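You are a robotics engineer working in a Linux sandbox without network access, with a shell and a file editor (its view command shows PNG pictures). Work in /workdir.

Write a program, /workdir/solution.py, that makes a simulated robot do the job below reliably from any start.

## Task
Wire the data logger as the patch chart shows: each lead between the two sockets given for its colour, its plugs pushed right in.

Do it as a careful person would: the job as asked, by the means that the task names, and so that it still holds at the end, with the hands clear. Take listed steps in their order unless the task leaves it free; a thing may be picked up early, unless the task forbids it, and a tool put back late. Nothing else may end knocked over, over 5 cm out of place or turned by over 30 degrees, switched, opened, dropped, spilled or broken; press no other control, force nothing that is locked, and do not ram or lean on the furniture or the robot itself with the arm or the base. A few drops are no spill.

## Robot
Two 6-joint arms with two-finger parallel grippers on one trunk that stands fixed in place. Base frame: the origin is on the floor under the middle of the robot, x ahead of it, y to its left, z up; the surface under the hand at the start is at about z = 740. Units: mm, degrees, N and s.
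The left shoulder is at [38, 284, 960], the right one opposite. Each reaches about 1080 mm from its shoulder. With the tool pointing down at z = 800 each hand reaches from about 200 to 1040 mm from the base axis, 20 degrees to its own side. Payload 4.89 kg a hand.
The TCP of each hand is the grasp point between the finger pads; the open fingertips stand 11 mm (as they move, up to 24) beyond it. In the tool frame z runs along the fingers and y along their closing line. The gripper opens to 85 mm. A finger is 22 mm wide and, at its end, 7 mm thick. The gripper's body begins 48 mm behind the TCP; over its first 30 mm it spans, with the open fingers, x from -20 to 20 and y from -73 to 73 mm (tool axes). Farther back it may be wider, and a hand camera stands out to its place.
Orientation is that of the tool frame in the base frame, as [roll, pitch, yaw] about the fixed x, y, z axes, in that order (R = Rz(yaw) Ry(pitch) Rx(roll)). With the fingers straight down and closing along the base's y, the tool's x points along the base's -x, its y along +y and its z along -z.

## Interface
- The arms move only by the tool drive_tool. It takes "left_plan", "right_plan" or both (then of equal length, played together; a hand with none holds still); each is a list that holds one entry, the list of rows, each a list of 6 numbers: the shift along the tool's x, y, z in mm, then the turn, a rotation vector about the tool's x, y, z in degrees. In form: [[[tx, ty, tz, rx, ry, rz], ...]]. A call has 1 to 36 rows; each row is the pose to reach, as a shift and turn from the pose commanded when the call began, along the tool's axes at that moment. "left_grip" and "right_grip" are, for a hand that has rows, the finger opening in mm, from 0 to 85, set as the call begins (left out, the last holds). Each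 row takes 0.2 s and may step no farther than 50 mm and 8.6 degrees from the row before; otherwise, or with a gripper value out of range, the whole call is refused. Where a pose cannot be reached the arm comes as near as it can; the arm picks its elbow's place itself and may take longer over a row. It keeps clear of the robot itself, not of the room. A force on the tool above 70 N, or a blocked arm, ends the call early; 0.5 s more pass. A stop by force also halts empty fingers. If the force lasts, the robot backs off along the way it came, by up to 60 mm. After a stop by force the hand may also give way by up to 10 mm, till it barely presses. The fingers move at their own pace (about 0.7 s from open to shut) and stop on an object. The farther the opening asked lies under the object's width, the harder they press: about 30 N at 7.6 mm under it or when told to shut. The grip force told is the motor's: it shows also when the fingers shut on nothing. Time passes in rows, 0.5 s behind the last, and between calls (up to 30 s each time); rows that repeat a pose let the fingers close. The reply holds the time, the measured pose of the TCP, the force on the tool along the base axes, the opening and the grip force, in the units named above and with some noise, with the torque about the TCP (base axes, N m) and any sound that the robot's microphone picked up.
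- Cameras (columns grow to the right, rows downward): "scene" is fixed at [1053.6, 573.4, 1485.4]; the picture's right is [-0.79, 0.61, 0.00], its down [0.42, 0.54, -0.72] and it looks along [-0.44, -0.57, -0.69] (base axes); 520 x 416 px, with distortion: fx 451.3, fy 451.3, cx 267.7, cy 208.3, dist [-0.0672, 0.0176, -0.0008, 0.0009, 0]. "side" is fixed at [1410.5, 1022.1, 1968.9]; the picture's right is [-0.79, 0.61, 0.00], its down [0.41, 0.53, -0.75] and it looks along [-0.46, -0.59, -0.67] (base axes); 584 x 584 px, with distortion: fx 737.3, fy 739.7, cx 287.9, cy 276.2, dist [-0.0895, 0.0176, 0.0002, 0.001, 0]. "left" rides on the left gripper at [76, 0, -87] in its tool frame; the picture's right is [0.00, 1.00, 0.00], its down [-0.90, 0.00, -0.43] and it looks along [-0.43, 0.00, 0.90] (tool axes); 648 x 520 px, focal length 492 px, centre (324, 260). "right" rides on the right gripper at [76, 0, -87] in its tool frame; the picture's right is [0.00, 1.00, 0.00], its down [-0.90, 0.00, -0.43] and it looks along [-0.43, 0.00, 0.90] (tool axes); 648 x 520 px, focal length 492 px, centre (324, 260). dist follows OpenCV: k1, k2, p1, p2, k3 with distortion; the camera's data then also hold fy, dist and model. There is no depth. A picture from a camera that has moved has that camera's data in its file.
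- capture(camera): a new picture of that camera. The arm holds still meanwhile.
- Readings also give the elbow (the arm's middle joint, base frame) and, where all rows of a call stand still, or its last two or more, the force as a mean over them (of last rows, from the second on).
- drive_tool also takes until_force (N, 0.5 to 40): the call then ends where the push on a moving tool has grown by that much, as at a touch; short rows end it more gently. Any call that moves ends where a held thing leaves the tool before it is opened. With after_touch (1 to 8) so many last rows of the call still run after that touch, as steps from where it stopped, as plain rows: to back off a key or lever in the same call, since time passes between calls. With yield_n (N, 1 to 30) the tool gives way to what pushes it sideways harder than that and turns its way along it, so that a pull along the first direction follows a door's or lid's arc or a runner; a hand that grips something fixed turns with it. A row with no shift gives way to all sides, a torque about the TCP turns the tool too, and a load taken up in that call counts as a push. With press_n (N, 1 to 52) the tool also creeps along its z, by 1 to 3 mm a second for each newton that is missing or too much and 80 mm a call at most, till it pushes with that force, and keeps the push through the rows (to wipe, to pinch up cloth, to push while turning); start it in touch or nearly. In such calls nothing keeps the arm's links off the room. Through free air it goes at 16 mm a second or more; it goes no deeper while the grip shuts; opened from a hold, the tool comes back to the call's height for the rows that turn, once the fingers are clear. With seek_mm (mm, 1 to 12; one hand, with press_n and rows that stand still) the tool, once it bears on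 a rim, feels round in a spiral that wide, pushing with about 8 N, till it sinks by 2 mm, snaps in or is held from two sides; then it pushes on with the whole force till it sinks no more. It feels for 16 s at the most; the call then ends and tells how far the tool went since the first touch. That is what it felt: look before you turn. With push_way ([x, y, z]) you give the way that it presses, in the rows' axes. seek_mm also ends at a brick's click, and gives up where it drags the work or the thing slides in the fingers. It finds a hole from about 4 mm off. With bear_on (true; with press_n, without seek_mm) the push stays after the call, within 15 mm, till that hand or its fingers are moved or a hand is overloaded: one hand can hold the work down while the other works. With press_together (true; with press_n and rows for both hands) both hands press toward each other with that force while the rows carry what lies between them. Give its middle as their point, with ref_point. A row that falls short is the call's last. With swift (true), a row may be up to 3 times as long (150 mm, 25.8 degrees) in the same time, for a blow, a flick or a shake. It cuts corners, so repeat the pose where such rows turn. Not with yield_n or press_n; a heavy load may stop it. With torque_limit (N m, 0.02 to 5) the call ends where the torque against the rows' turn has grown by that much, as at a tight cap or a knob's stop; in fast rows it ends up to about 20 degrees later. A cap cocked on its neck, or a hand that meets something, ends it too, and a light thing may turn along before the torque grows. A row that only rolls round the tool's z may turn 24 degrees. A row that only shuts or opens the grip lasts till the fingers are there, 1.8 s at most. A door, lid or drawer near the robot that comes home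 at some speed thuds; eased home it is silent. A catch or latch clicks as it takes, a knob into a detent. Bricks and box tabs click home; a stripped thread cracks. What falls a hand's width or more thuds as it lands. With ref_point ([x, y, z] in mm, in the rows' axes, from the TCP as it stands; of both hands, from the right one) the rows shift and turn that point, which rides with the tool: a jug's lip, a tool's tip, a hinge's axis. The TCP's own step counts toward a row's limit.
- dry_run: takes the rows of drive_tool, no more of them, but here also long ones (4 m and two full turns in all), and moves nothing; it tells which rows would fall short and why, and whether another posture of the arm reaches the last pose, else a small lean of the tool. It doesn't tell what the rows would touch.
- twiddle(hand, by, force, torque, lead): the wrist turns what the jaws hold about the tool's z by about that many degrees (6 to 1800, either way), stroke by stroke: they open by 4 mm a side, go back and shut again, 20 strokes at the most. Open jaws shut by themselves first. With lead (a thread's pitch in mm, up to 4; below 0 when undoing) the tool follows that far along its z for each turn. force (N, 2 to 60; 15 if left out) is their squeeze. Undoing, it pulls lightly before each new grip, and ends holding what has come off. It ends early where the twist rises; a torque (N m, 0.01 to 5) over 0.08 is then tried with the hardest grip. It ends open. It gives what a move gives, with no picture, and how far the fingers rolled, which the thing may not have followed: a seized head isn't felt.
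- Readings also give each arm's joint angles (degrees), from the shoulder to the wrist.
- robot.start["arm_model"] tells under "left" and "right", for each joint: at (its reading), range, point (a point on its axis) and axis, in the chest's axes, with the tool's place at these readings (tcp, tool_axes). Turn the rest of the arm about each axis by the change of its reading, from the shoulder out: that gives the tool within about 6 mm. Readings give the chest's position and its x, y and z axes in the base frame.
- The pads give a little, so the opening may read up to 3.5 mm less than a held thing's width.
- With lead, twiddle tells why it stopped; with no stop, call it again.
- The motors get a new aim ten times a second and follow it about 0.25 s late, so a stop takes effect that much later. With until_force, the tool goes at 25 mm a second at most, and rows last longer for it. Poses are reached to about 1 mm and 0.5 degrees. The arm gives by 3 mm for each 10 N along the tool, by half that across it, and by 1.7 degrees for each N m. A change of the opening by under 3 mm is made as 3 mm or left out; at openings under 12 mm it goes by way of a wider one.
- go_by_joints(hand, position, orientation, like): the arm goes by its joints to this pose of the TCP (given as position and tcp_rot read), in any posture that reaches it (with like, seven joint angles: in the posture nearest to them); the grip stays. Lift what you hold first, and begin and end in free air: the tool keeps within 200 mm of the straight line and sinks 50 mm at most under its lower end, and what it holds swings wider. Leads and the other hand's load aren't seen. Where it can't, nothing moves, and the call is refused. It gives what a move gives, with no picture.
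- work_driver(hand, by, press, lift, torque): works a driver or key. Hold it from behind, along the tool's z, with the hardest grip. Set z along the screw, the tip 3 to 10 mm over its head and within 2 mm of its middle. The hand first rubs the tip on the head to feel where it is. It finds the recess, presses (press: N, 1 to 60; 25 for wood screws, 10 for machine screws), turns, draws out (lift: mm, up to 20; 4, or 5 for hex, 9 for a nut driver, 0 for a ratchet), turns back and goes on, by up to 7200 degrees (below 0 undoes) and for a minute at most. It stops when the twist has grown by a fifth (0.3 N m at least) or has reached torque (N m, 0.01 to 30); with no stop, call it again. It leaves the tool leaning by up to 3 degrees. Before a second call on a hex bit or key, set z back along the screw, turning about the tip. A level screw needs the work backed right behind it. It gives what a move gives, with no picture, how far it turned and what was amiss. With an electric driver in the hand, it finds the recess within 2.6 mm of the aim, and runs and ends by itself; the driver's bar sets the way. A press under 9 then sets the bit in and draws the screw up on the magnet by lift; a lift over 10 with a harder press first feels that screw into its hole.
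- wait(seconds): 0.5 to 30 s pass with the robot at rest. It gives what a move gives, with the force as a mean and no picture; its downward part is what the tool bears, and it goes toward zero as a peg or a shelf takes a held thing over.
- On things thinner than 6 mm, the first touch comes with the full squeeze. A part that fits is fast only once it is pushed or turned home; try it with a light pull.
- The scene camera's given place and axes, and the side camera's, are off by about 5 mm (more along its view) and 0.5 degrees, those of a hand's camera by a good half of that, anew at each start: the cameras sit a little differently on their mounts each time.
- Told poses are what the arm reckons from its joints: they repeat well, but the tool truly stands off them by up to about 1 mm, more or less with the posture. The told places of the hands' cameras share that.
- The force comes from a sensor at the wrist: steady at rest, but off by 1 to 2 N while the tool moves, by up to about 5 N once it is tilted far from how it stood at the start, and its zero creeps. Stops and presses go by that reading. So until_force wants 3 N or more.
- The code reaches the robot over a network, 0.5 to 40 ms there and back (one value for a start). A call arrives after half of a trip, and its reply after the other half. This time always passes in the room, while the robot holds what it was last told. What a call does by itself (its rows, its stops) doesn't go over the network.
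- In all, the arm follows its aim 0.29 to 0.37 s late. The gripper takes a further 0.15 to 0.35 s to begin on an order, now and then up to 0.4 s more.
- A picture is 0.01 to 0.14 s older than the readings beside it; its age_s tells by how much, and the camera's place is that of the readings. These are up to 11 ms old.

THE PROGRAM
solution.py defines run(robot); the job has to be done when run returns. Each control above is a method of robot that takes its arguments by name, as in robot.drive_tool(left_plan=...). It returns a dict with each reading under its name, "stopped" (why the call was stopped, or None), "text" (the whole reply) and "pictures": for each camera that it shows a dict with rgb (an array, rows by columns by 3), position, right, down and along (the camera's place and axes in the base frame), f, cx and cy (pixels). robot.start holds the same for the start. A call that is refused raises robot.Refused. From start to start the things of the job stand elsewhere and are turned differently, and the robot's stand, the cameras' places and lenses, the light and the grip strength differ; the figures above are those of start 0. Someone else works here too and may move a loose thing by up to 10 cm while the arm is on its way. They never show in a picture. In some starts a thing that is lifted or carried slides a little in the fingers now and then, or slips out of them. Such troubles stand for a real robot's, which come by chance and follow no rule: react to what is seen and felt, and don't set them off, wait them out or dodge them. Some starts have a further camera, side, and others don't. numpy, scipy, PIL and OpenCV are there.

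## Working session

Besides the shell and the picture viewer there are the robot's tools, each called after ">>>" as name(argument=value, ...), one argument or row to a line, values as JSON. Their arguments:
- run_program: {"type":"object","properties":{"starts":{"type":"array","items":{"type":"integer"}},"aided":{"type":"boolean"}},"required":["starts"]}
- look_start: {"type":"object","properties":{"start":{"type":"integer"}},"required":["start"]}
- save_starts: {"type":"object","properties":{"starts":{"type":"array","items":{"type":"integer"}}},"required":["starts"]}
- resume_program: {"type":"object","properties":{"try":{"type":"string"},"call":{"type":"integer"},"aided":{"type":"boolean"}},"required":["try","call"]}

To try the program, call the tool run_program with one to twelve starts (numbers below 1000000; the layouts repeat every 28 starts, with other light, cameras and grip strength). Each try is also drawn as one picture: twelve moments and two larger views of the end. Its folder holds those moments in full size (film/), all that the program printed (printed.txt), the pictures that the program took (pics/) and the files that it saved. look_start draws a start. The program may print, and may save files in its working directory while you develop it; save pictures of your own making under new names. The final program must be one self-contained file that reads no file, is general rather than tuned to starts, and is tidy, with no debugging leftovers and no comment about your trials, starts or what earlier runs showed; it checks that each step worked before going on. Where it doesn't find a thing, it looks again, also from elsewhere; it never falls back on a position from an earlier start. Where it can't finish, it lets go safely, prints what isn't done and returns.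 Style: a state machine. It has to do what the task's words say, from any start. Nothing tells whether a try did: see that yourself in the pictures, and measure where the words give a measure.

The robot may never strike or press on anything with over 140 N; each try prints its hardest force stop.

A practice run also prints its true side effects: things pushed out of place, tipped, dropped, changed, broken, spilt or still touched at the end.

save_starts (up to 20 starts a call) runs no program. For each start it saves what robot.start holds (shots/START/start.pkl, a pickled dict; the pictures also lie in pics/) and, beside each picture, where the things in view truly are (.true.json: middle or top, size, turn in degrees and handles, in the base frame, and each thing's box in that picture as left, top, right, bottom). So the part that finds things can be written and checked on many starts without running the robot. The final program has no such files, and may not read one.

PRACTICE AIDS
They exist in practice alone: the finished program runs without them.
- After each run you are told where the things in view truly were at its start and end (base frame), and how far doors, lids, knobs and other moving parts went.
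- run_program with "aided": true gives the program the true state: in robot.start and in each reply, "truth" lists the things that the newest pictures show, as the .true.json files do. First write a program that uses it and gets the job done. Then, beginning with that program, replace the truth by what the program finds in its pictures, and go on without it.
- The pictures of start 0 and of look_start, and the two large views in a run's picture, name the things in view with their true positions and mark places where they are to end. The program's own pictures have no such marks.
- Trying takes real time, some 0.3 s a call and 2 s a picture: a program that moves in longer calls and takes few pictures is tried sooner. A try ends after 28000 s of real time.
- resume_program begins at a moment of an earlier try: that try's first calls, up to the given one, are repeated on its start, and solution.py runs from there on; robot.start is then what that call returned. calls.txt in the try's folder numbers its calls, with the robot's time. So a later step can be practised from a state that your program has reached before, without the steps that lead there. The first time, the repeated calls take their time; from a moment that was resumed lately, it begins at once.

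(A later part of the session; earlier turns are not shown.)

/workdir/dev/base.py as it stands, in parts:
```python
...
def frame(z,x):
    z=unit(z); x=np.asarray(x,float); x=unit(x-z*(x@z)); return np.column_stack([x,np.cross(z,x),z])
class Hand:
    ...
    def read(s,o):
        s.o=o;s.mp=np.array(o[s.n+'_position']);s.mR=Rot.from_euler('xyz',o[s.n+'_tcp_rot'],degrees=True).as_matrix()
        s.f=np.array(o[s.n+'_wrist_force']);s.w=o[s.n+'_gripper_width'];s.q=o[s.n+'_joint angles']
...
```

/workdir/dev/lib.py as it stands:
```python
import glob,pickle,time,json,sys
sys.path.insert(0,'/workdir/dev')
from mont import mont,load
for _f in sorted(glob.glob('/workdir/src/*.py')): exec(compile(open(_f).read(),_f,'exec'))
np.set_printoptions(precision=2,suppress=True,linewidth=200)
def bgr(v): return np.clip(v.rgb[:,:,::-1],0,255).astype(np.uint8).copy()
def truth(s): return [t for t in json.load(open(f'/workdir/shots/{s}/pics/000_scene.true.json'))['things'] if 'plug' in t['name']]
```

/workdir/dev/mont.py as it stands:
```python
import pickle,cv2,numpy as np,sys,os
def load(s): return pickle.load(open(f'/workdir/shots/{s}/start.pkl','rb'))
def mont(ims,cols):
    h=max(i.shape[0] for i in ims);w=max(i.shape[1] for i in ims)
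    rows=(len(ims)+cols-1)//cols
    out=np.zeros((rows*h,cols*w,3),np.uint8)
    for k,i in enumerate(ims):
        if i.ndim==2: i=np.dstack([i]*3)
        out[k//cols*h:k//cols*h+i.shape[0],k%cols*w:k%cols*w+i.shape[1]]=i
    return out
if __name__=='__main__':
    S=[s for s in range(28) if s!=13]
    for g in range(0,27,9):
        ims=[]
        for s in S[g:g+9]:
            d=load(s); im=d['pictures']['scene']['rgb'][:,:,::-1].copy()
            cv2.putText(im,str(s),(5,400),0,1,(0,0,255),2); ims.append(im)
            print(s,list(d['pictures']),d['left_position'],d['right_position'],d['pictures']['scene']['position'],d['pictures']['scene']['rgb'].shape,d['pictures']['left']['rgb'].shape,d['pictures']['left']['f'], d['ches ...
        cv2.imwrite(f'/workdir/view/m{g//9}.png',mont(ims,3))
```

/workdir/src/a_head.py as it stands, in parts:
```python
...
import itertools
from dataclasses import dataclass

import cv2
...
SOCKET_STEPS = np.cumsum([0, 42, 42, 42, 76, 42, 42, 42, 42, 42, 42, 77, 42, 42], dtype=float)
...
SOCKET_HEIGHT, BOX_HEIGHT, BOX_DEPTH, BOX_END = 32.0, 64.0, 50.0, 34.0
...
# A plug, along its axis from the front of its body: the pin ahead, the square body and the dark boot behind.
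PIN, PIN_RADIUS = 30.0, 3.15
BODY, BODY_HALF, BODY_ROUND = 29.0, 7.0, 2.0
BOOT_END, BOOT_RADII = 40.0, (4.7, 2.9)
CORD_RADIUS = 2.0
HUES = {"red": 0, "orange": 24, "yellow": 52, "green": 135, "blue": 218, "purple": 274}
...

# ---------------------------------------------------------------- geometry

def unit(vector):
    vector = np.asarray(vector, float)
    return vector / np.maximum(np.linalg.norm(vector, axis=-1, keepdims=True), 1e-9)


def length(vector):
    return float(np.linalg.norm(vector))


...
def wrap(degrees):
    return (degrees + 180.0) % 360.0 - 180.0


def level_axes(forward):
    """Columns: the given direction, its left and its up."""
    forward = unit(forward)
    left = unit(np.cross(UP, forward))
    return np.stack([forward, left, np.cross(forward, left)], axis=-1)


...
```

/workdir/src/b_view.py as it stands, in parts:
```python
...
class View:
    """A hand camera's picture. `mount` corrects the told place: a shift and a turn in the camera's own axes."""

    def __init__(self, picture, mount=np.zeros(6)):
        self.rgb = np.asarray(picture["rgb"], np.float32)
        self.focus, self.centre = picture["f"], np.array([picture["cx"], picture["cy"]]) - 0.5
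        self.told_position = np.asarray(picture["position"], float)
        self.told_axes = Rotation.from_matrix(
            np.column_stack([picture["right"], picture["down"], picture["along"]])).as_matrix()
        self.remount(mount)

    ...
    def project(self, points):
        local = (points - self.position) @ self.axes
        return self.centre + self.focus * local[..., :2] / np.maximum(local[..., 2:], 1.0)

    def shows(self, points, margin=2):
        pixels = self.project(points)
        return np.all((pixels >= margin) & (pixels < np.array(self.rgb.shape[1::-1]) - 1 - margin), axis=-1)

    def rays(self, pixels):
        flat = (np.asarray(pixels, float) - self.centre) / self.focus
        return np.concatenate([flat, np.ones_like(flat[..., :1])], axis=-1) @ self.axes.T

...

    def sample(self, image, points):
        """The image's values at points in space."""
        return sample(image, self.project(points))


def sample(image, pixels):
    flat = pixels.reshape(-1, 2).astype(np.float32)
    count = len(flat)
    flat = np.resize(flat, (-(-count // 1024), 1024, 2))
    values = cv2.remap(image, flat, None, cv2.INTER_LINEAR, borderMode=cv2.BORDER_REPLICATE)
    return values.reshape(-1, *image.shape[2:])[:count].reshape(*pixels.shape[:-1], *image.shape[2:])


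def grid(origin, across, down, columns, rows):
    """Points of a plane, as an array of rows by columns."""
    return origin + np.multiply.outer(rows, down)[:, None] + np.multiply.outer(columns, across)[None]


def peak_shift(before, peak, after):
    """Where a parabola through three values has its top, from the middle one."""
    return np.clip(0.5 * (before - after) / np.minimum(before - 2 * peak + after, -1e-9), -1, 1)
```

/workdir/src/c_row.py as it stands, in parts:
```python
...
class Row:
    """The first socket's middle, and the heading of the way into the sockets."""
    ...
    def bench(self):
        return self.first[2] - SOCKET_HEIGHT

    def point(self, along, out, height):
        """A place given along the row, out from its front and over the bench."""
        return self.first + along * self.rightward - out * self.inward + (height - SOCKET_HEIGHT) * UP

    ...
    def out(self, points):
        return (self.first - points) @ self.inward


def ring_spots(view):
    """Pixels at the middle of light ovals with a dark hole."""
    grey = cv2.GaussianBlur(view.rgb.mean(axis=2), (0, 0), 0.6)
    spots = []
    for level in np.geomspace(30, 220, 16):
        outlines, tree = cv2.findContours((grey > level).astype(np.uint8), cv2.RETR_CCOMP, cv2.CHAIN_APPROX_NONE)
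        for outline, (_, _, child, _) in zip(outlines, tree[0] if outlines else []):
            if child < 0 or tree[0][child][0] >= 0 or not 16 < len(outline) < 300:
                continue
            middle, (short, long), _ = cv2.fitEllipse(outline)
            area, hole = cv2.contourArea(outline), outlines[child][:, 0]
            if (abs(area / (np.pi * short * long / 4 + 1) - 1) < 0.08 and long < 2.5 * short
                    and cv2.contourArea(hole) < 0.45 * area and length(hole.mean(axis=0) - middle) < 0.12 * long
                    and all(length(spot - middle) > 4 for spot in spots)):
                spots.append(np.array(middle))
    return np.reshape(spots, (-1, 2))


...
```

View /workdir/view/a.png

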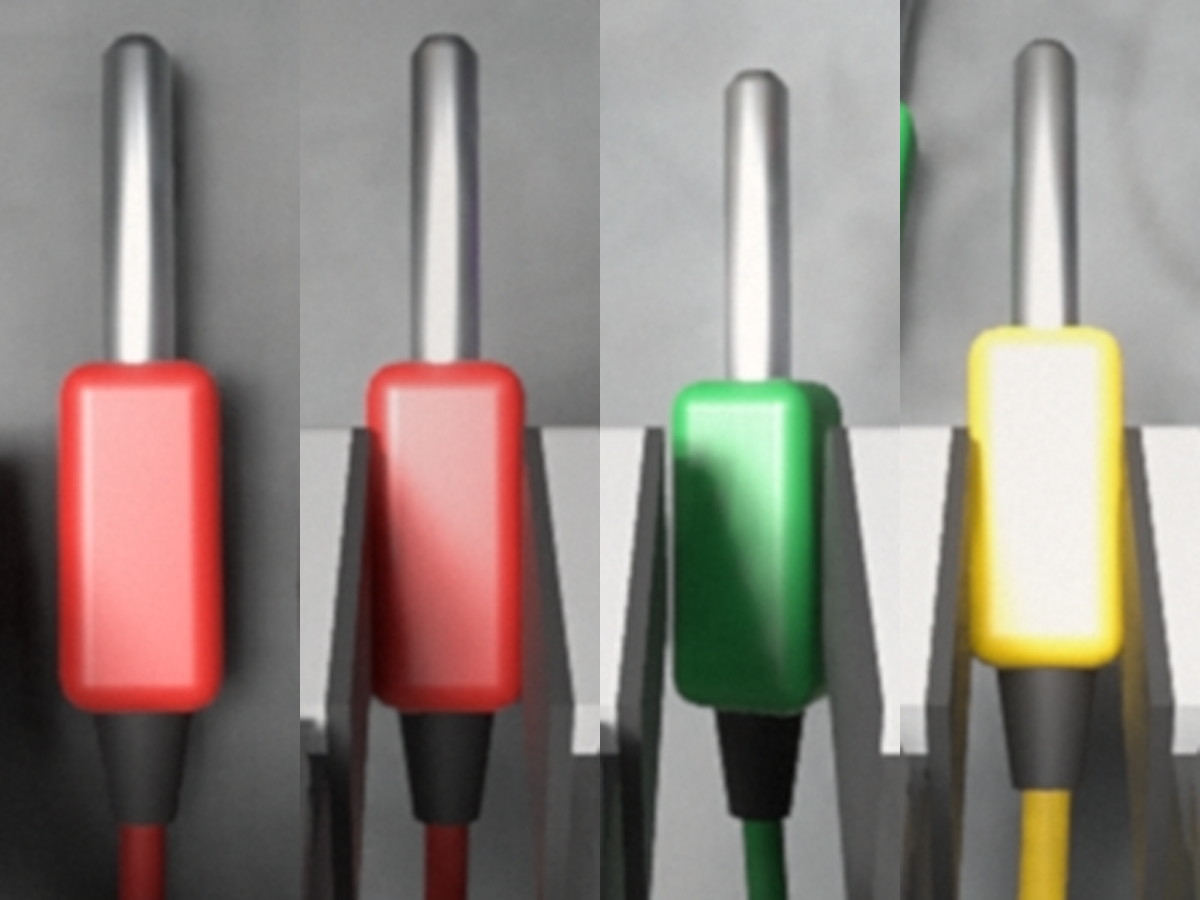

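```bash
cd /workdir; python3 - <<'E'
import re
s=open('src/a_head.py').read()
s=s.replace('''PIN, PIN_RADIUS = 30.0, 3.15
BODY, BODY_HALF, BODY_ROUND = 29.0, 7.0, 2.0
BOOT_END, BOOT_RADII = 40.0, (4.7, 2.9)''','''PIN, PIN_RADIUS = 30.0, 3.0
BODY, BODY_HALF, BODY_ROUND = 30.0, 7.0, 3.0
BOOT_END, BOOT_RADII = 40.0, (4.5, 2.8)''')
open('src/a_head.py','w').write(s)
s=open('src/b_view.py').read()
s=s.replace('''    def sample(self, image, points):
        """The image's values at points in space."""
        return sample(image, self.project(points))
''','''    def sample(self, image, points):
        """The image's values at points in space."""
        return sample(image, self.project(points))

    @cached_property
    def tones(self):
        """The colours on a scale where an edge is as strong in the shade as in the light."""
        return np.log(cv2.GaussianBlur(self.rgb, (0, 0), 0.8) + 30.0)

    @cached_property
    def edges(self):
        """For each pixel, how clearly an edge passes, as a vector at twice the angle of its normal."""
        dx, dy = (cv2.Sobel(self.tones, cv2.CV_32F, *order, scale=1 / 8) for order in ((1, 0), (0, 1)))
        xx, yy, xy = (dx * dx).sum(axis=2), (dy * dy).sum(axis=2), (dx * dy).sum(axis=2)
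        return cv2.GaussianBlur(np.dstack([xx - yy, 2 * xy]) / (xx + yy + 0.04 ** 2)[..., None], (0, 0), 1.0)
''')
open('src/b_view.py','w').write(s)
s=open('src/a_head.py').read()
s=s.replace("from dataclasses import dataclass\n","from dataclasses import dataclass, replace\nfrom functools import cached_property\n")
open('src/a_head.py','w').write(s)
E
cat > src/e_plug.py <<'E'


# ---------------------------------------------------------------- plugs in pictures

@dataclass
class Plug:
    """The middle of the body's front, and the plug's axes: along the pin, to the left and up. Both may be stacks."""
    front: np.ndarray
    axes: np.ndarray
    colour: str = None

    @property
    def forward(self):
        return self.axes[..., 0]

    def at(self, along):
        return self.front + along * self.forward

    def place(self, points):
        """Points given in the plug's own axes, in the base frame."""
        return self.front[..., None, :] + points @ np.swapaxes(self.axes, -1, -2)

    def moved(self, steps):
        """Shifted along its own axes and turned about the middle of its body."""
        axes = self.axes @ Rotation.from_rotvec(steps[..., 3:], degrees=True).as_matrix()
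        return Plug(self.at(-BODY / 2) + steps[..., :3] @ self.axes.T + BODY / 2 * axes[..., 0], axes, self.colour)

    def pick(self, index):
        return Plug(self.front[index], self.axes[index], self.colour)


def grazing(eye, corners, side):
    """In a cross-section: the corner that the eye's ray on one side touches, and the ray's outward normal."""
    rays = corners - eye[..., None, :]
    normals = side * unit(rays[..., ::-1] * [-1, 1])
    outermost = (normals @ (eye - corners.mean(axis=0))[..., None])[..., 0].argmax(axis=-1)
    return corners[outermost], np.take_along_axis(normals, outermost[..., None, None], axis=-2)[..., 0, :]


def outline(plug, view):
    """Pixels on the plug's silhouette, and the outward normals there: body, then boot, then pin."""
    eye = np.einsum("...i,...ij->...j", view.position - plug.front, plug.axes)
    core, points, normals, tangents = BODY_HALF - BODY_ROUND, [], [], []

    def add(axis, places, point, normal):
        for place in places:
            points.append(np.insert(point, axis, place, axis=-1))
            normals.append(np.insert(normal, axis, 0.0, axis=-1))
            tangents.append(np.eye(3)[axis])

    for side in (1, -1):
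        corner, normal = grazing(eye[..., 1:], np.array(list(itertools.product((core, -core), repeat=2))), side)
        add(0, np.linspace(-4, 4 - BODY, 6), corner + BODY_ROUND * normal, normal)
        ends = np.array(list(itertools.product((-BODY_ROUND, BODY_ROUND - BODY), (core, -core))))
        corner, normal = grazing(eye[..., ::2], ends, side)
        add(1, (-3.5, -1.2, 1.2, 3.5), corner + BODY_ROUND * normal, normal)
    across = unit(eye[..., :0:-1] * [-1, 1])
    for side, share in itertools.product((1, -1), (0.35, 0.6, 0.85)):
        add(0, [-BODY - share * (BOOT_END - BODY)], side * across * np.interp(share, (0, 1), BOOT_RADII), side * across)
    ahead = np.broadcast_to([1.0, 0.0], across.shape)
    add(1, (-0.7, 0.7), ahead * -BOOT_END + [0, CORD_RADIUS], -ahead)
    for side in (1, -1):
        add(0, np.linspace(7, PIN - 3, 5), side * across * PIN_RADIUS, side * across)
    add(1, (-0.6, 0.6), ahead * PIN + np.sign(PIN - eye[..., :1]) * [0, PIN_RADIUS - 1], ahead)

    points, normals = np.stack(points, axis=-2), np.stack(normals, axis=-2)
    pixels = view.project(plug.place(points))
    across = unit((view.project(plug.place(points + tangents)) - pixels)[..., ::-1] * [-1, 1])
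    outward = ((view.project(plug.place(points + normals)) - pixels) * across).sum(axis=-1, keepdims=True)
    return pixels, across * np.sign(outward)


BODY_EDGE, BOOT_EDGE, PIN_EDGE = slice(0, 20), slice(20, 28), slice(28, 40)


def edge_support(plug, view):
    """For each point of the outline: 1 where the picture has an edge that runs along it, -1 for one across."""
    pixels, normals = outline(plug, view)
    doubled = np.stack([normals[..., 0] ** 2 - normals[..., 1] ** 2, 2 * normals.prod(axis=-1)], axis=-1)
    return (sample(view.edges, pixels) * doubled).sum(axis=-1)


def best_match(plug, view, *ranges):
    """Of all shifts and turns in these six ranges, the one with most support."""
    trials = plug.moved(np.array(list(itertools.product(*ranges)), float))
    return trials.pick(edge_support(trials, view).mean(axis=-1).argmax())


def edge_offsets(view, pixels, normals, reach):
    """How far out along each normal the nearest good edge lies, and how much it is to be trusted."""
    offsets = np.arange(-2 * reach, 2 * reach + 0.25, 0.5)
    profiles = sample(view.tones, pixels[:, None] + normals[:, None] * offsets[:, None])
    slopes = np.linalg.norm(profiles[:, 2:] - profiles[:, :-2], axis=2)
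    peaks = (slopes[:, 1:-1] >= slopes[:, :-2]) & (slopes[:, 1:-1] > slopes[:, 2:])
    rating = peaks * slopes[:, 1:-1] * np.exp(-0.5 * (offsets[2:-2] / (0.6 * reach)) ** 2)
    lines, best = np.arange(len(pixels)), rating.argmax(axis=1)
    shift = peak_shift(slopes[lines, best], slopes[lines, best + 1], slopes[lines, best + 2])
    return offsets[best + 2] + 0.5 * shift, rating[lines, best] / (rating[lines, best] + 0.05)


def fit_plug(plug, views, spread, expected=None):
    """Draws the outline onto the pictures' edges. `spread` tells how far the plug may be from the expected one."""
    expected, spread = expected or plug, np.asarray(spread, float)
    for reach in (2.0, 1.4, 1.0, 1.0):
        off = np.concatenate([(plug.at(-BODY / 2) - expected.at(-BODY / 2)) @ plug.axes,
                              Rotation.from_matrix(expected.axes.T @ plug.axes).as_rotvec(degrees=True)])
        slopes, gaps = [np.diag(1 / spread)], [-off / spread]
        for view in views:
            pixels, normals = outline(plug, view)
            scale = view.focus / length(plug.front - view.position)
            offsets, trust = edge_offsets(view, pixels, normals, max(2.0, reach * scale))
            trust = trust / np.hypot(0.6, offsets / reach)
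            change = ((outline(plug.moved(0.1 * np.eye(6)), view)[0] - pixels) * normals).sum(axis=-1).T / 0.1
            slopes.append(change * trust[:, None])
            gaps.append(offsets * trust)
        plug = plug.moved(np.linalg.lstsq(np.concatenate(slopes), np.concatenate(gaps), rcond=None)[0])
    return plug


def dark_spots(view, row):
    """Places on the bench that are dark over about a boot's size, the darkest first."""
    along, out = np.arange(-200.0, SOCKET_STEPS[-1] + 200), np.arange(-BOX_DEPTH, 340.0)
    points = grid(row.point(0, 0, BODY_HALF), row.rightward, -row.inward, along, out)
    light = view.sample(view.tones.max(axis=2), points)
    dip = cv2.GaussianBlur(light, (0, 0), 5.0) - cv2.GaussianBlur(light, (0, 0), 2.0)
    closed = cv2.morphologyEx(light, cv2.MORPH_CLOSE, np.ones((15, 15), np.uint8)) - light
    spots = (dip == cv2.dilate(dip, np.ones((7, 7), np.uint8))) & (dip > 0.05) & (closed > 0.15)
    spots &= view.shows(points, 6) & ~row.in_box(points)
    return points[spots][np.argsort(-dip[spots])][:120]


def find_plugs(view, row):
    """The plugs that lie on the bench."""
    boots = dark_spots(view, row)
    headings = np.radians(np.arange(0, 360, 8))
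    axes = level_axes(np.column_stack([np.cos(headings), np.sin(headings), 0 * headings]))
    trials = Plug(boots[:, None] + (BODY + 4.5) * axes[..., 0], np.broadcast_to(axes, (len(boots), *axes.shape)))
    rating = edge_support(trials, view).mean(axis=-1)
    found = []
    for index in np.argsort(-rating, axis=None)[:60]:
        plug = trials.pick(np.unravel_index(index, rating.shape))
        plug = best_match(plug, view, (-3, -1.5, 0, 1.5, 3), (-2, -1, 0, 1, 2), [0], [0], [0], (-5, -2.5, 0, 2.5, 5))
        found.append((edge_support(plug, view).mean(), plug))
    plugs = []
    for support, plug in sorted(found, key=lambda pair: -pair[0]):
        if support > 0.25 and all(length(plug.at(-BODY / 2) - other.at(-BODY / 2)) > 11 for other in plugs):
            plugs.append(fit_plug(plug, [view], (3, 3, 0.3, 0.1, 0.5, 8)))
    return plugs
E
python3 - <<'E'
s=open('/workdir/src/c_row.py').read()
s=s.replace('''        return (self.first - points) @ self.inward
''','''        return (self.first - points) @ self.inward

    def in_box(self, points, margin=0.0):
        """Whether points lie in the block that the boxes make together."""
        along, out = self.along(points), self.out(points)
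        return ((along > -BOX_END - margin) & (along < SOCKET_STEPS[-1] + BOX_END + margin) & (out < margin)
                & (out > -BOX_DEPTH - margin) & (points[..., 2] < self.bench + BOX_HEIGHT + margin))
''')
open('/workdir/src/c_row.py','w').write(s)
E
cd dev; cat >> lib.py <<'E'
def survey(s):
    f,y,m=pickle.load(open('/workdir/dev/cal006.pkl','rb'))[s]
    return Row(f,y),[View(p,m) for p in pickle.load(open(f'/workdir/runs/006_start{s}/pics.pkl','rb'))]
def draw(im,plug,view,col=(255,0,255),text=None,k=1):
    px,n=outline(plug,view)
    for p in px: cv2.circle(im,tuple(np.round((p+0.5)*k-0.5).astype(int)),1,col,-1)
    if text: cv2.putText(im,text,tuple((view.project(plug.at(-50))*k).astype(int)),0,0.45,(0,0,0),3);cv2.putText(im,text,tuple((view.project(plug.at(-50))*k).astype(int)),0,0.45,(255,255,255),1)
def show(ims,cols,name='a'): cv2.imwrite(f'/workdir/view/{name}.png',mont(ims,cols))
E
cat > t_plug.py <<'E'
from lib import *
ims=[]
for s,i in ((4,3),(20,5),(26,6),(1,7),(8,2),(17,0)):
    row,V=survey(s);v=V[i];t=time.time();P=find_plugs(v,row);print(s,i,len(P),'%.2f'%(time.time()-t))
    im=bgr(v)
    for p in P:
        e=edge_support(p,v);draw(im,p,v,text='%.0f|%.0f %.0f %.0f'%(100*e.mean(),10*e[BODY_EDGE].mean(),10*e[BOOT_EDGE].mean(),10*e[PIN_EDGE].mean()))
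    ims.append(im)
show(ims,3)
E
python3 t_plug.py
```

```text
4 3 28 0.60
20 5 11 0.41
26 6 20 0.49
1 7 20 0.49
8 2 20 0.50
17 0 25 0.56
```

View /workdir/view/a.png

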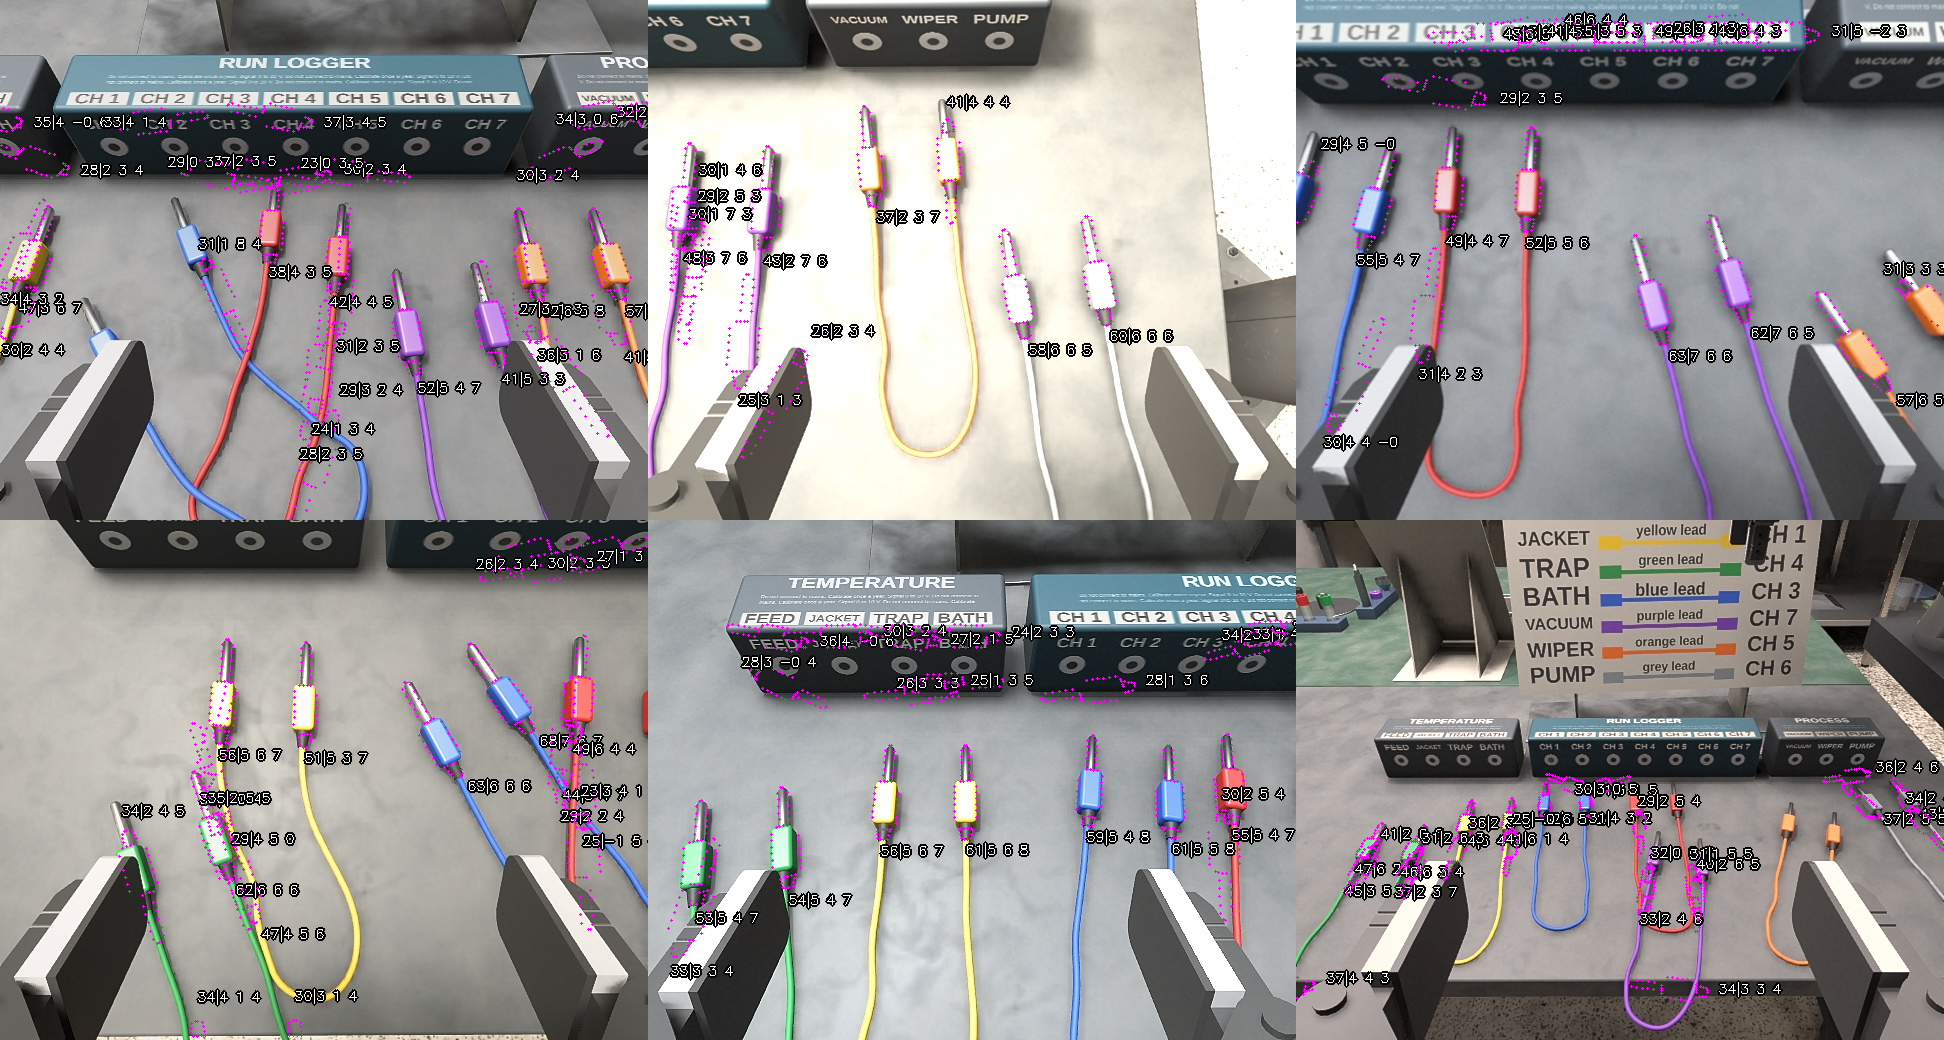

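```bash
cd /workdir/dev; cat > t_plug2.py <<'E'
from lib import *
ims=[]
for s,i in ((4,3),(26,6),(8,2),(1,7)):
    row,V=survey(s);v=V[i];P=find_plugs(v,row)
    for p in P[:3]:
        c=v.project(p.at(-5)).astype(int);im=cv2.resize(bgr(v),None,fx=4,fy=4,interpolation=cv2.INTER_CUBIC)
        draw(im,p,v,k=4,col=(0,255,0));im=cv2.copyMakeBorder(im,400,400,400,400,0)
        ims.append(im[c[1]*4+80:c[1]*4+720,c[0]*4+250:c[0]*4+550])
show(ims,6)
E
python3 t_plug2.py
```

```text
(no output)
```

View /workdir/view/a.png

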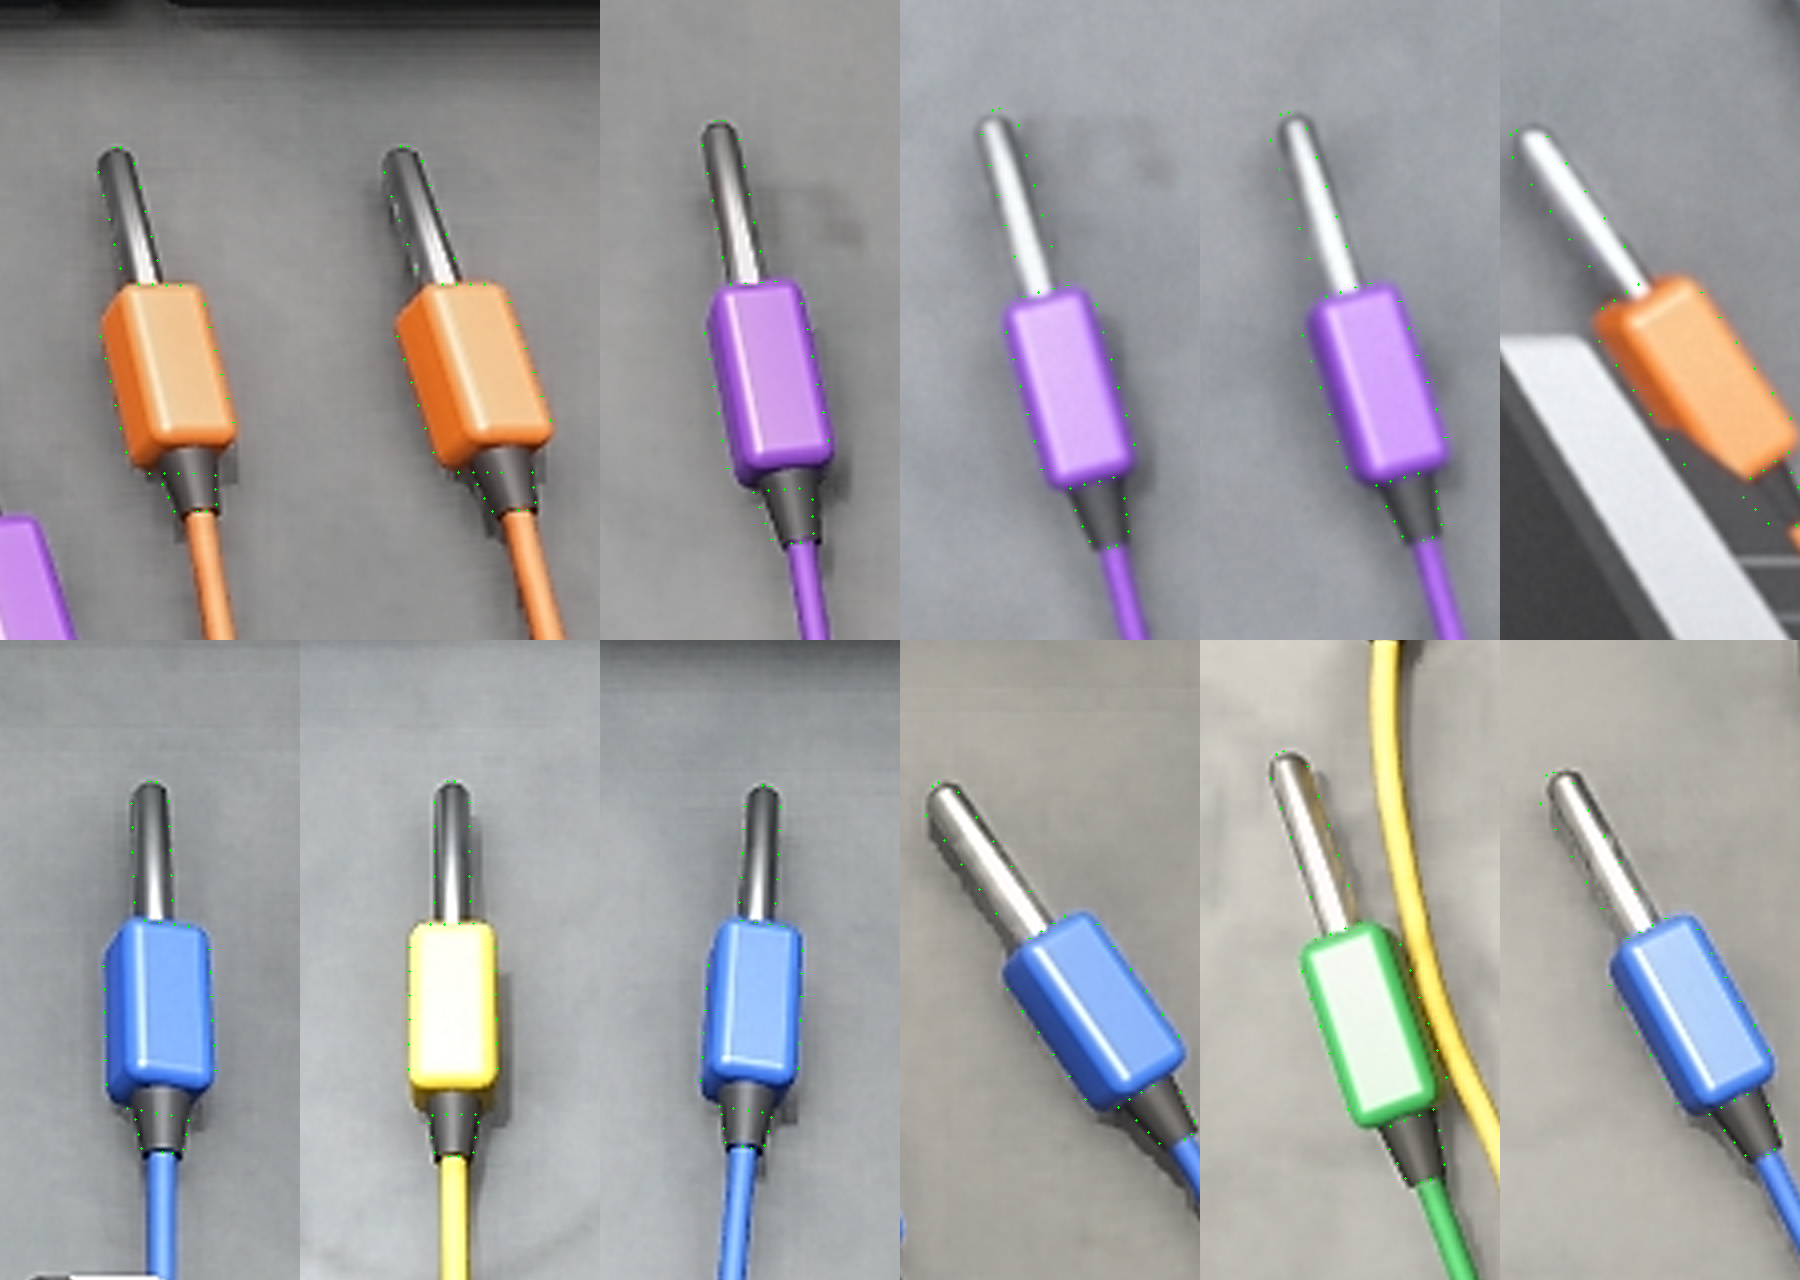

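```bash
cd /workdir/dev; cat > t_dims.py <<'E'
from lib import *
import lib
D=[]
for s in (4,7,8,1,17,22):
    row,V=survey(s)
    for v in V[2:]:
        for p in find_plugs(v,row):
            if edge_support(p,v).mean()>0.5 and row.out(p.at(-15))>30: D.append((p,v))
print(len(D))
def ev():
    O=[];S=[];obl=[]
    for p,v in D:
        q=fit_plug(p,[v],(3,3,0.3,.1,.5,8));px,n=outline(q,v);o,t=edge_offsets(v,px,n,3.0)
        O.append(o*length(q.front-v.position)/v.focus);S.append(edge_support(q,v));e=(v.position-q.front)@q.axes;obl.append(np.degrees(np.arctan2(abs(e[1]),e[2])))
    O=np.array(O);S=np.array(S);obl=np.array(obl);w=(O[:,0:6]+O[:,10:16]).mean(1);l=(O[:,6:10]+O[:,16:20]).mean(1)
    print('support %.3f'%S.mean(),'width by obl',[round(float(np.median(w[(obl>=a)&(obl<a+10)])),2) for a in (0,10,20,30)],'len %.2f'%np.median(l));print(np.median(O,0))
for r in (3,2.5,2,1.5):
    lib.BODY_ROUND=r;print(r);ev()
E
python3 t_dims.py
```

```text
152
3
support 0.565 width by obl [-0.37, -0.46, -0.11, -0.13] len -0.70
[-0.06 -0.04 -0.06 -0.06 -0.08 -0.1   0.11  0.18  0.02  0.09 -0.07 -0.09 -0.11 -0.08 -0.07 -0.05 -0.33 -0.46 -0.83 -0.4   0.09  0.08  0.11  0.    0.08  0.14  0.07  0.07 -0.92 -0.32 -0.05 -0.03 -0.12
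 -0.66 -0.31 -0.05 -0.01 -0.14 -0.25 -0.25]
2.5
support 0.559 width by obl [-0.36, -0.61, -0.46, -0.6] len -0.71
[-0.1  -0.14 -0.17 -0.17 -0.21 -0.24  0.07  0.07 -0.01  0.02 -0.21 -0.16 -0.22 -0.2  -0.18 -0.16 -0.38 -0.37 -0.55 -0.52  0.08  0.09  0.12  0.01  0.09  0.15  0.04  0.03 -0.88 -0.35 -0.06 -0.02 -0.12
 -0.65 -0.25 -0.02 -0.   -0.11 -0.23 -0.22]
2
support 0.552 width by obl [-0.44, -0.77, -0.83, -1.11] len -0.75
[-0.27 -0.24 -0.26 -0.27 -0.28 -0.37 -0.01  0.03 -0.07 -0.03 -0.3  -0.32 -0.32 -0.3  -0.29 -0.29 -0.44 -0.33 -0.35 -0.72  0.09  0.09  0.13  0.02  0.09  0.13 -0.02 -0.03 -0.84 -0.34 -0.06 -0.01 -0.13
 -0.62 -0.28 -0.02 -0.01 -0.11 -0.15 -0.14]
1.5
support 0.543 width by obl [-0.54, -0.94, -1.17, -1.54] len -0.60
[-0.34 -0.34 -0.35 -0.34 -0.36 -0.44 -0.07 -0.04 -0.13 -0.12 -0.38 -0.4  -0.39 -0.42 -0.38 -0.4  -0.54 -0.25 -0.42 -0.81  0.09  0.08  0.1   0.02  0.08  0.15 -0.06 -0.1  -0.74 -0.32 -0.07 -0.01 -0.14
 -0.61 -0.13 -0.03 -0.02 -0.09 -0.07 -0.08]
```

```bash
cd /workdir; python3 - <<'E'
s=open('src/e_plug.py').read()
a=s.index('def grazing');b=s.index('    across = unit(eye[..., :0:-1]')
s=s[:a]+'''def grazing(eye, circles, side):
    """In a cross-section made of circles (x, y, radius): where the eye's ray grazes one side, and the normal there."""
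    circles = np.array(circles, float)
    normals = side * unit((circles[:, :2] - eye[..., None, :])[..., ::-1] * [-1, 1])
    points = circles[:, :2] + circles[:, 2:] * normals
    outermost = ((points - circles[:, :2].mean(axis=0)) * normals).sum(axis=-1).argmax(axis=-1)[..., None, None]
    return (np.take_along_axis(values, outermost, axis=-2)[..., 0, :] for values in (points, normals))


def outline(plug, view):
    """Pixels on the plug's silhouette, and the outward normals there: body, then boot, then pin."""
    eye = np.einsum("...i,...ij->...j", view.position - plug.front, plug.axes)
    core, points, normals, tangents = BODY_HALF - BODY_ROUND, [], [], []

    def add(axis, places, point, normal):
        for place in places:
            points.append(np.insert(point, axis, place, axis=-1))
            normals.append(np.insert(normal, axis, 0.0, axis=-1))
            tangents.append(np.eye(3)[axis])

    section = [(y, z, BODY_ROUND) for y in (core, -core) for z in (core, -core)]
    profile = [(-BODY_ROUND, core, BODY_ROUND), (BODY_ROUND - BODY, core, BODY_ROUND),
               (0, PIN_RADIUS - 0.3, 0), (-BODY, BOOT_RADII[0] - 0.3, 0)]
    for side in (1, -1):
        add(0, np.linspace(-4, 4 - BODY, 6), *grazing(eye[..., 1:], section, side))
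        add(1, (-2.4, -0.8, 0.8, 2.4), *grazing(eye[..., ::2], profile, side))
'''+s[b:]
s=s.replace("np.linspace(7, PIN - 3, 5)","np.linspace(11, PIN - 3, 5)")
a=s.index('def dark_spots')
s=s[:a]+'''def looks(plug, view):
    """From 0 to 1 each: how dark the boot is beside the body, how much of the body stands out, how bare the pin is."""
    body = plug.place(np.array([(x, y, 5.5) for x in (-4, -11, -19, -26) for y in (-4.5, 0, 4.5)]))
    boot = plug.place(np.array([(-34, 0, 3), (-36, 0, 2.5), (-38, 0, 2.5)]))
    pin = plug.place(np.array([(x, 0, 1.5) for x in (9, 14, 19, 24)]))
    contrast = np.median(view.sample(view.light, body), axis=-1) - np.median(view.sample(view.light, boot), axis=-1)
    dark = np.clip(contrast / 0.45, 0, 1) * np.clip(1.5 - view.sample(view.vivid, boot).min(axis=-1), 0, 1)
    return dark, view.sample(view.stuff, body).mean(axis=-1), 1 - view.sample(view.vivid, pin).mean(axis=-1)


def likeness(plug, view):
    """About 1 for a plug that shows well, and under a half for other things."""
    dark, body, pin = looks(plug, view)
    return 0.9 * edge_support(plug, view).mean(axis=-1) + 0.3 * dark + 0.3 * body + 0.15 * pin - 0.25


def colour_of(plug, view):
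    """Judged where the body and the cord are neither shining nor too bright for the camera."""
    pixels, normals = outline(plug, view)
    scale = view.focus / length(plug.front - view.position)
    rim = pixels[BODY_EDGE, None] - normals[BODY_EDGE, None] * (scale * np.array([[1.0], [1.8], [2.6]]))
    cord = view.project(plug.place(np.array([(x, y, 1.0) for x in (-42, -44, -46) for y in (-1, 0, 1)])))
    pixels = np.concatenate([rim.reshape(-1, 2), cord])
    hue, saturation, _ = cv2.cvtColor(sample(view.balanced, pixels)[None], cv2.COLOR_RGB2HSV)[0].T
    if np.percentile(saturation, 65) < 0.2:
        return "grey"
    weights = saturation ** 2 * np.where(sample(view.rgb, pixels).max(axis=1) < 246, 1.0, 0.05)
    return max(HUES, key=lambda name: (weights * np.exp(-0.5 * (wrap(hue - HUES[name]) / 12) ** 2)).sum())


def dark_spots(view, row):
    """Places on the bench that are dark over about a boot's size, the darkest first."""
    along, out = np.arange(-200.0, SOCKET_STEPS[-1] + 200), np.arange(-BOX_DEPTH, 340.0)
    points = grid(row.point(0, 0, BODY_HALF), row.rightward, -row.inward, along, out)
    light = view.sample(view.light, points)
    dip = cv2.GaussianBlur(light, (0, 0), 5.0) - cv2.GaussianBlur(light, (0, 0), 2.0)
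    closed = cv2.morphologyEx(light, cv2.MORPH_CLOSE, np.ones((15, 15), np.uint8)) - light
    spots = (dip == cv2.dilate(dip, np.ones((5, 5), np.uint8))) & (dip > 0.04) & (closed > 0.15)
    spots = points[spots][np.argsort(-dip[spots])]
    return spots[view.shows(spots, 4) & ~view.hides(spots) & ~row.hides(spots, view.position)][:150]


def find_plugs(view, row):
    """The plugs that lie on the bench."""
    boots = dark_spots(view, row)
    if not len(boots):
        return []
    headings = np.radians(np.arange(0, 360, 8))
    axes = level_axes(np.column_stack([np.cos(headings), np.sin(headings), 0 * headings]))
    trials = Plug(boots[:, None] + (BODY + 4.5) * axes[..., 0], np.broadcast_to(axes, (len(boots), *axes.shape)))
    rating, found = likeness(trials, view), []
    for boot in np.argsort(-rating.max(axis=1))[:40]:
        plug = trials.pick((boot, rating[boot].argmax()))
        plug = best_match(plug, view, (-4, -2, 0, 2, 4), (-3, -1.5, 0, 1.5, 3), [0], [0], [0], (-8, -4, 0, 4, 8))
        plug = fit_plug(plug, [view], (3, 3, 0.3, 0.1, 0.5, 8))
        found.append((likeness(plug, view), plug))
    plugs = []
    for rating, plug in sorted(found, key=lambda pair: -pair[0]):
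        middle = plug.at(-BODY / 2)
        if rating > LIKE_ENOUGH and all(length(middle - other.at(-BODY / 2)) > 12 for other in plugs):
            plugs.append(replace(plug, colour=colour_of(plug, view)))
    return plugs
'''
s=s.replace("return trials.pick(edge_support(trials, view).mean(axis=-1).argmax())","return trials.pick(likeness(trials, view).argmax())")
s=s.replace("BODY_EDGE, BOOT_EDGE, PIN_EDGE = slice(0, 20), slice(20, 28), slice(28, 40)\n","BODY_EDGE, BOOT_EDGE, PIN_EDGE = slice(0, 20), slice(20, 28), slice(28, 40)\nLIKE_ENOUGH = 0.5\n")
open('src/e_plug.py','w').write(s)

s=open('src/b_view.py').read()
s=s.replace('''def __init__(self, picture, mount=np.zeros(6)):
        self.rgb = np.asarray(picture["rgb"], np.float32)
''','''def __init__(self, picture, mount=np.zeros(6), opening=85.0):
        self.rgb, self.opening = np.asarray(picture["rgb"], np.float32), opening
''')
s=s.replace('''    def rays(self, pixels):''','''    def hides(self, points):
        """Whether the hand's own fingers stand before points."""
        tool = self.told_axes @ CAMERA_AXES.T
        eye, rays = CAMERA_PLACE + (self.position - self.told_position) @ tool, (points - self.position) @ tool
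        hidden = np.zeros(points.shape[:-1], bool)
        for x in (13.0, 0.0, -13.0):
            _, y, z = np.moveaxis(eye + rays * (x - eye[0]) / np.minimum(rays[..., :1], -1e-6), -1, 0)
            back, aside = fingertip(self.opening) + 2 - z, np.abs(y) - self.opening / 2
            hidden |= (back > 0) & (aside > -2) & (aside < 13 + np.maximum(0.6 * back, 2.5 * (back - 35)))
        return hidden

    def rays(self, pixels):''')
s+='''
'''
s=s.replace('''

def sample(image, pixels):''','''
    @cached_property
    def balanced(self):
        """The colours without the cast, which shows on the grey things that fill most of a picture."""
        pixels = self.rgb[::4, ::4].reshape(-1, 3)
        pale = pixels[(pixels.min(axis=1) > np.maximum(40, 0.75 * pixels.max(axis=1))) & (pixels.max(axis=1) < 250)]
        cast = np.median(pale / pale.mean(axis=1, keepdims=True), axis=0) if len(pale) > 500 else np.ones(3)
        smooth = cv2.GaussianBlur(self.rgb, (0, 0), 0.6)
        return (smooth / (1 + (cast - 1) * np.clip((255 - smooth.min(axis=2, keepdims=True)) / 15, 0, 1))).astype("f4")

    @cached_property
    def light(self):
        return self.tones.max(axis=2)

    @cached_property
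    def vivid(self):
        """From 0 where a pixel is grey to 1 where it has a strong colour."""
        top = self.balanced.max(axis=2)
        return np.clip(((top - self.balanced.min(axis=2)) / (top + 25) - 0.12) / 0.18, 0, 1)

    @cached_property
    def stuff(self):
        """From 0 on the bare bench to 1 on the leads, which are coloured or lighter than it."""
        top = cv2.GaussianBlur(self.rgb.max(axis=2), (0, 0), 1.0)
        around = cv2.medianBlur(top[::2, ::2].astype(np.uint8), 41).astype(np.float32)
        around = cv2.resize(around, top.shape[::-1])
        lighter = np.clip((top / (around + 1) - 1.05) / 0.15, 0, 1)
        return np.maximum(np.maximum(self.vivid, lighter), 0.6 * np.clip((top - 245) / 8, 0, 1))


def sample(image, pixels):''')
open('src/b_view.py','w').write(s.rstrip('\n')+'\n')

s=open('src/a_head.py').read()
s=s.replace('''

# ---------------------------------------------------------------- geometry
''','''
# The hand: its camera's place, and the picture's right, down and way ahead as columns, in the tool's axes.
CAMERA_PLACE = np.array([76.0, 0.0, -87.0])
CAMERA_AXES = np.array([[0.0, -0.902, -0.432], [1.0, 0.0, 0.0], [0.0, -0.432, 0.902]])


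def fingertip(opening):
    """How far the fingertips stand beyond the TCP."""
    return float(np.interp(opening, (0, 14, 28, 45, 65, 85), (24.0, 24.0, 23.5, 22.0, 18.0, 11.0)))


# ---------------------------------------------------------------- geometry
''')
open('src/a_head.py','w').write(s)
s=open('src/c_row.py').read()
s=s.replace('''

def ring_spots''','''
    def hides(self, points, eye):
        """Whether the boxes stand between the eye and points."""
        rays = (eye - points) / (eye[2] - points[..., 2:])
        return np.any([self.in_box(points + rays * rise, 2.0) for rise in range(0, 64, 8)], axis=0)


def ring_spots''')
open('src/c_row.py','w').write(s)
E
cd dev; python3 -c "
from lib import *
d=load(0);v=View(d['pictures']['left']);R=Rotation.from_euler('xyz',d['left_tcp_rot'],degrees=True).as_matrix();np.set_printoptions(precision=4);print(R.T@v.told_axes,R.T@(v.position-d['left_position']))"
cat > t_plug.py <<'E'
from lib import *
ims=[]
for s,i in ((4,3),(20,5),(26,6),(1,7),(8,2),(17,0)):
    row,V=survey(s);v=V[i];t=time.time();P=find_plugs(v,row);print(s,i,len(P),'%.2f'%(time.time()-t))
    im=bgr(v);px=np.dstack(np.meshgrid(np.arange(648),np.arange(520)));h=v.hides(v.position+300*v.rays(px));im[h&(px.sum(2)%6==0)]=(0,255,255)
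    for p in P:
        draw(im,p,v,text='%s %.0f'%(p.colour[:3],100*likeness(p,v)))
    ims.append(im)
show(ims,3)
E
python3 t_plug.py
```

```text
[[ 0.0003 -0.9029 -0.4298]
 [ 1.     -0.0002  0.0013]
 [-0.0013 -0.4298  0.9029]] [ 76.5   0.1 -86.8]
4 3 13 0.73
20 5 10 0.72
26 6 12 0.70
1 7 14 0.72
8 2 9 0.71
17 0 19 0.74
```

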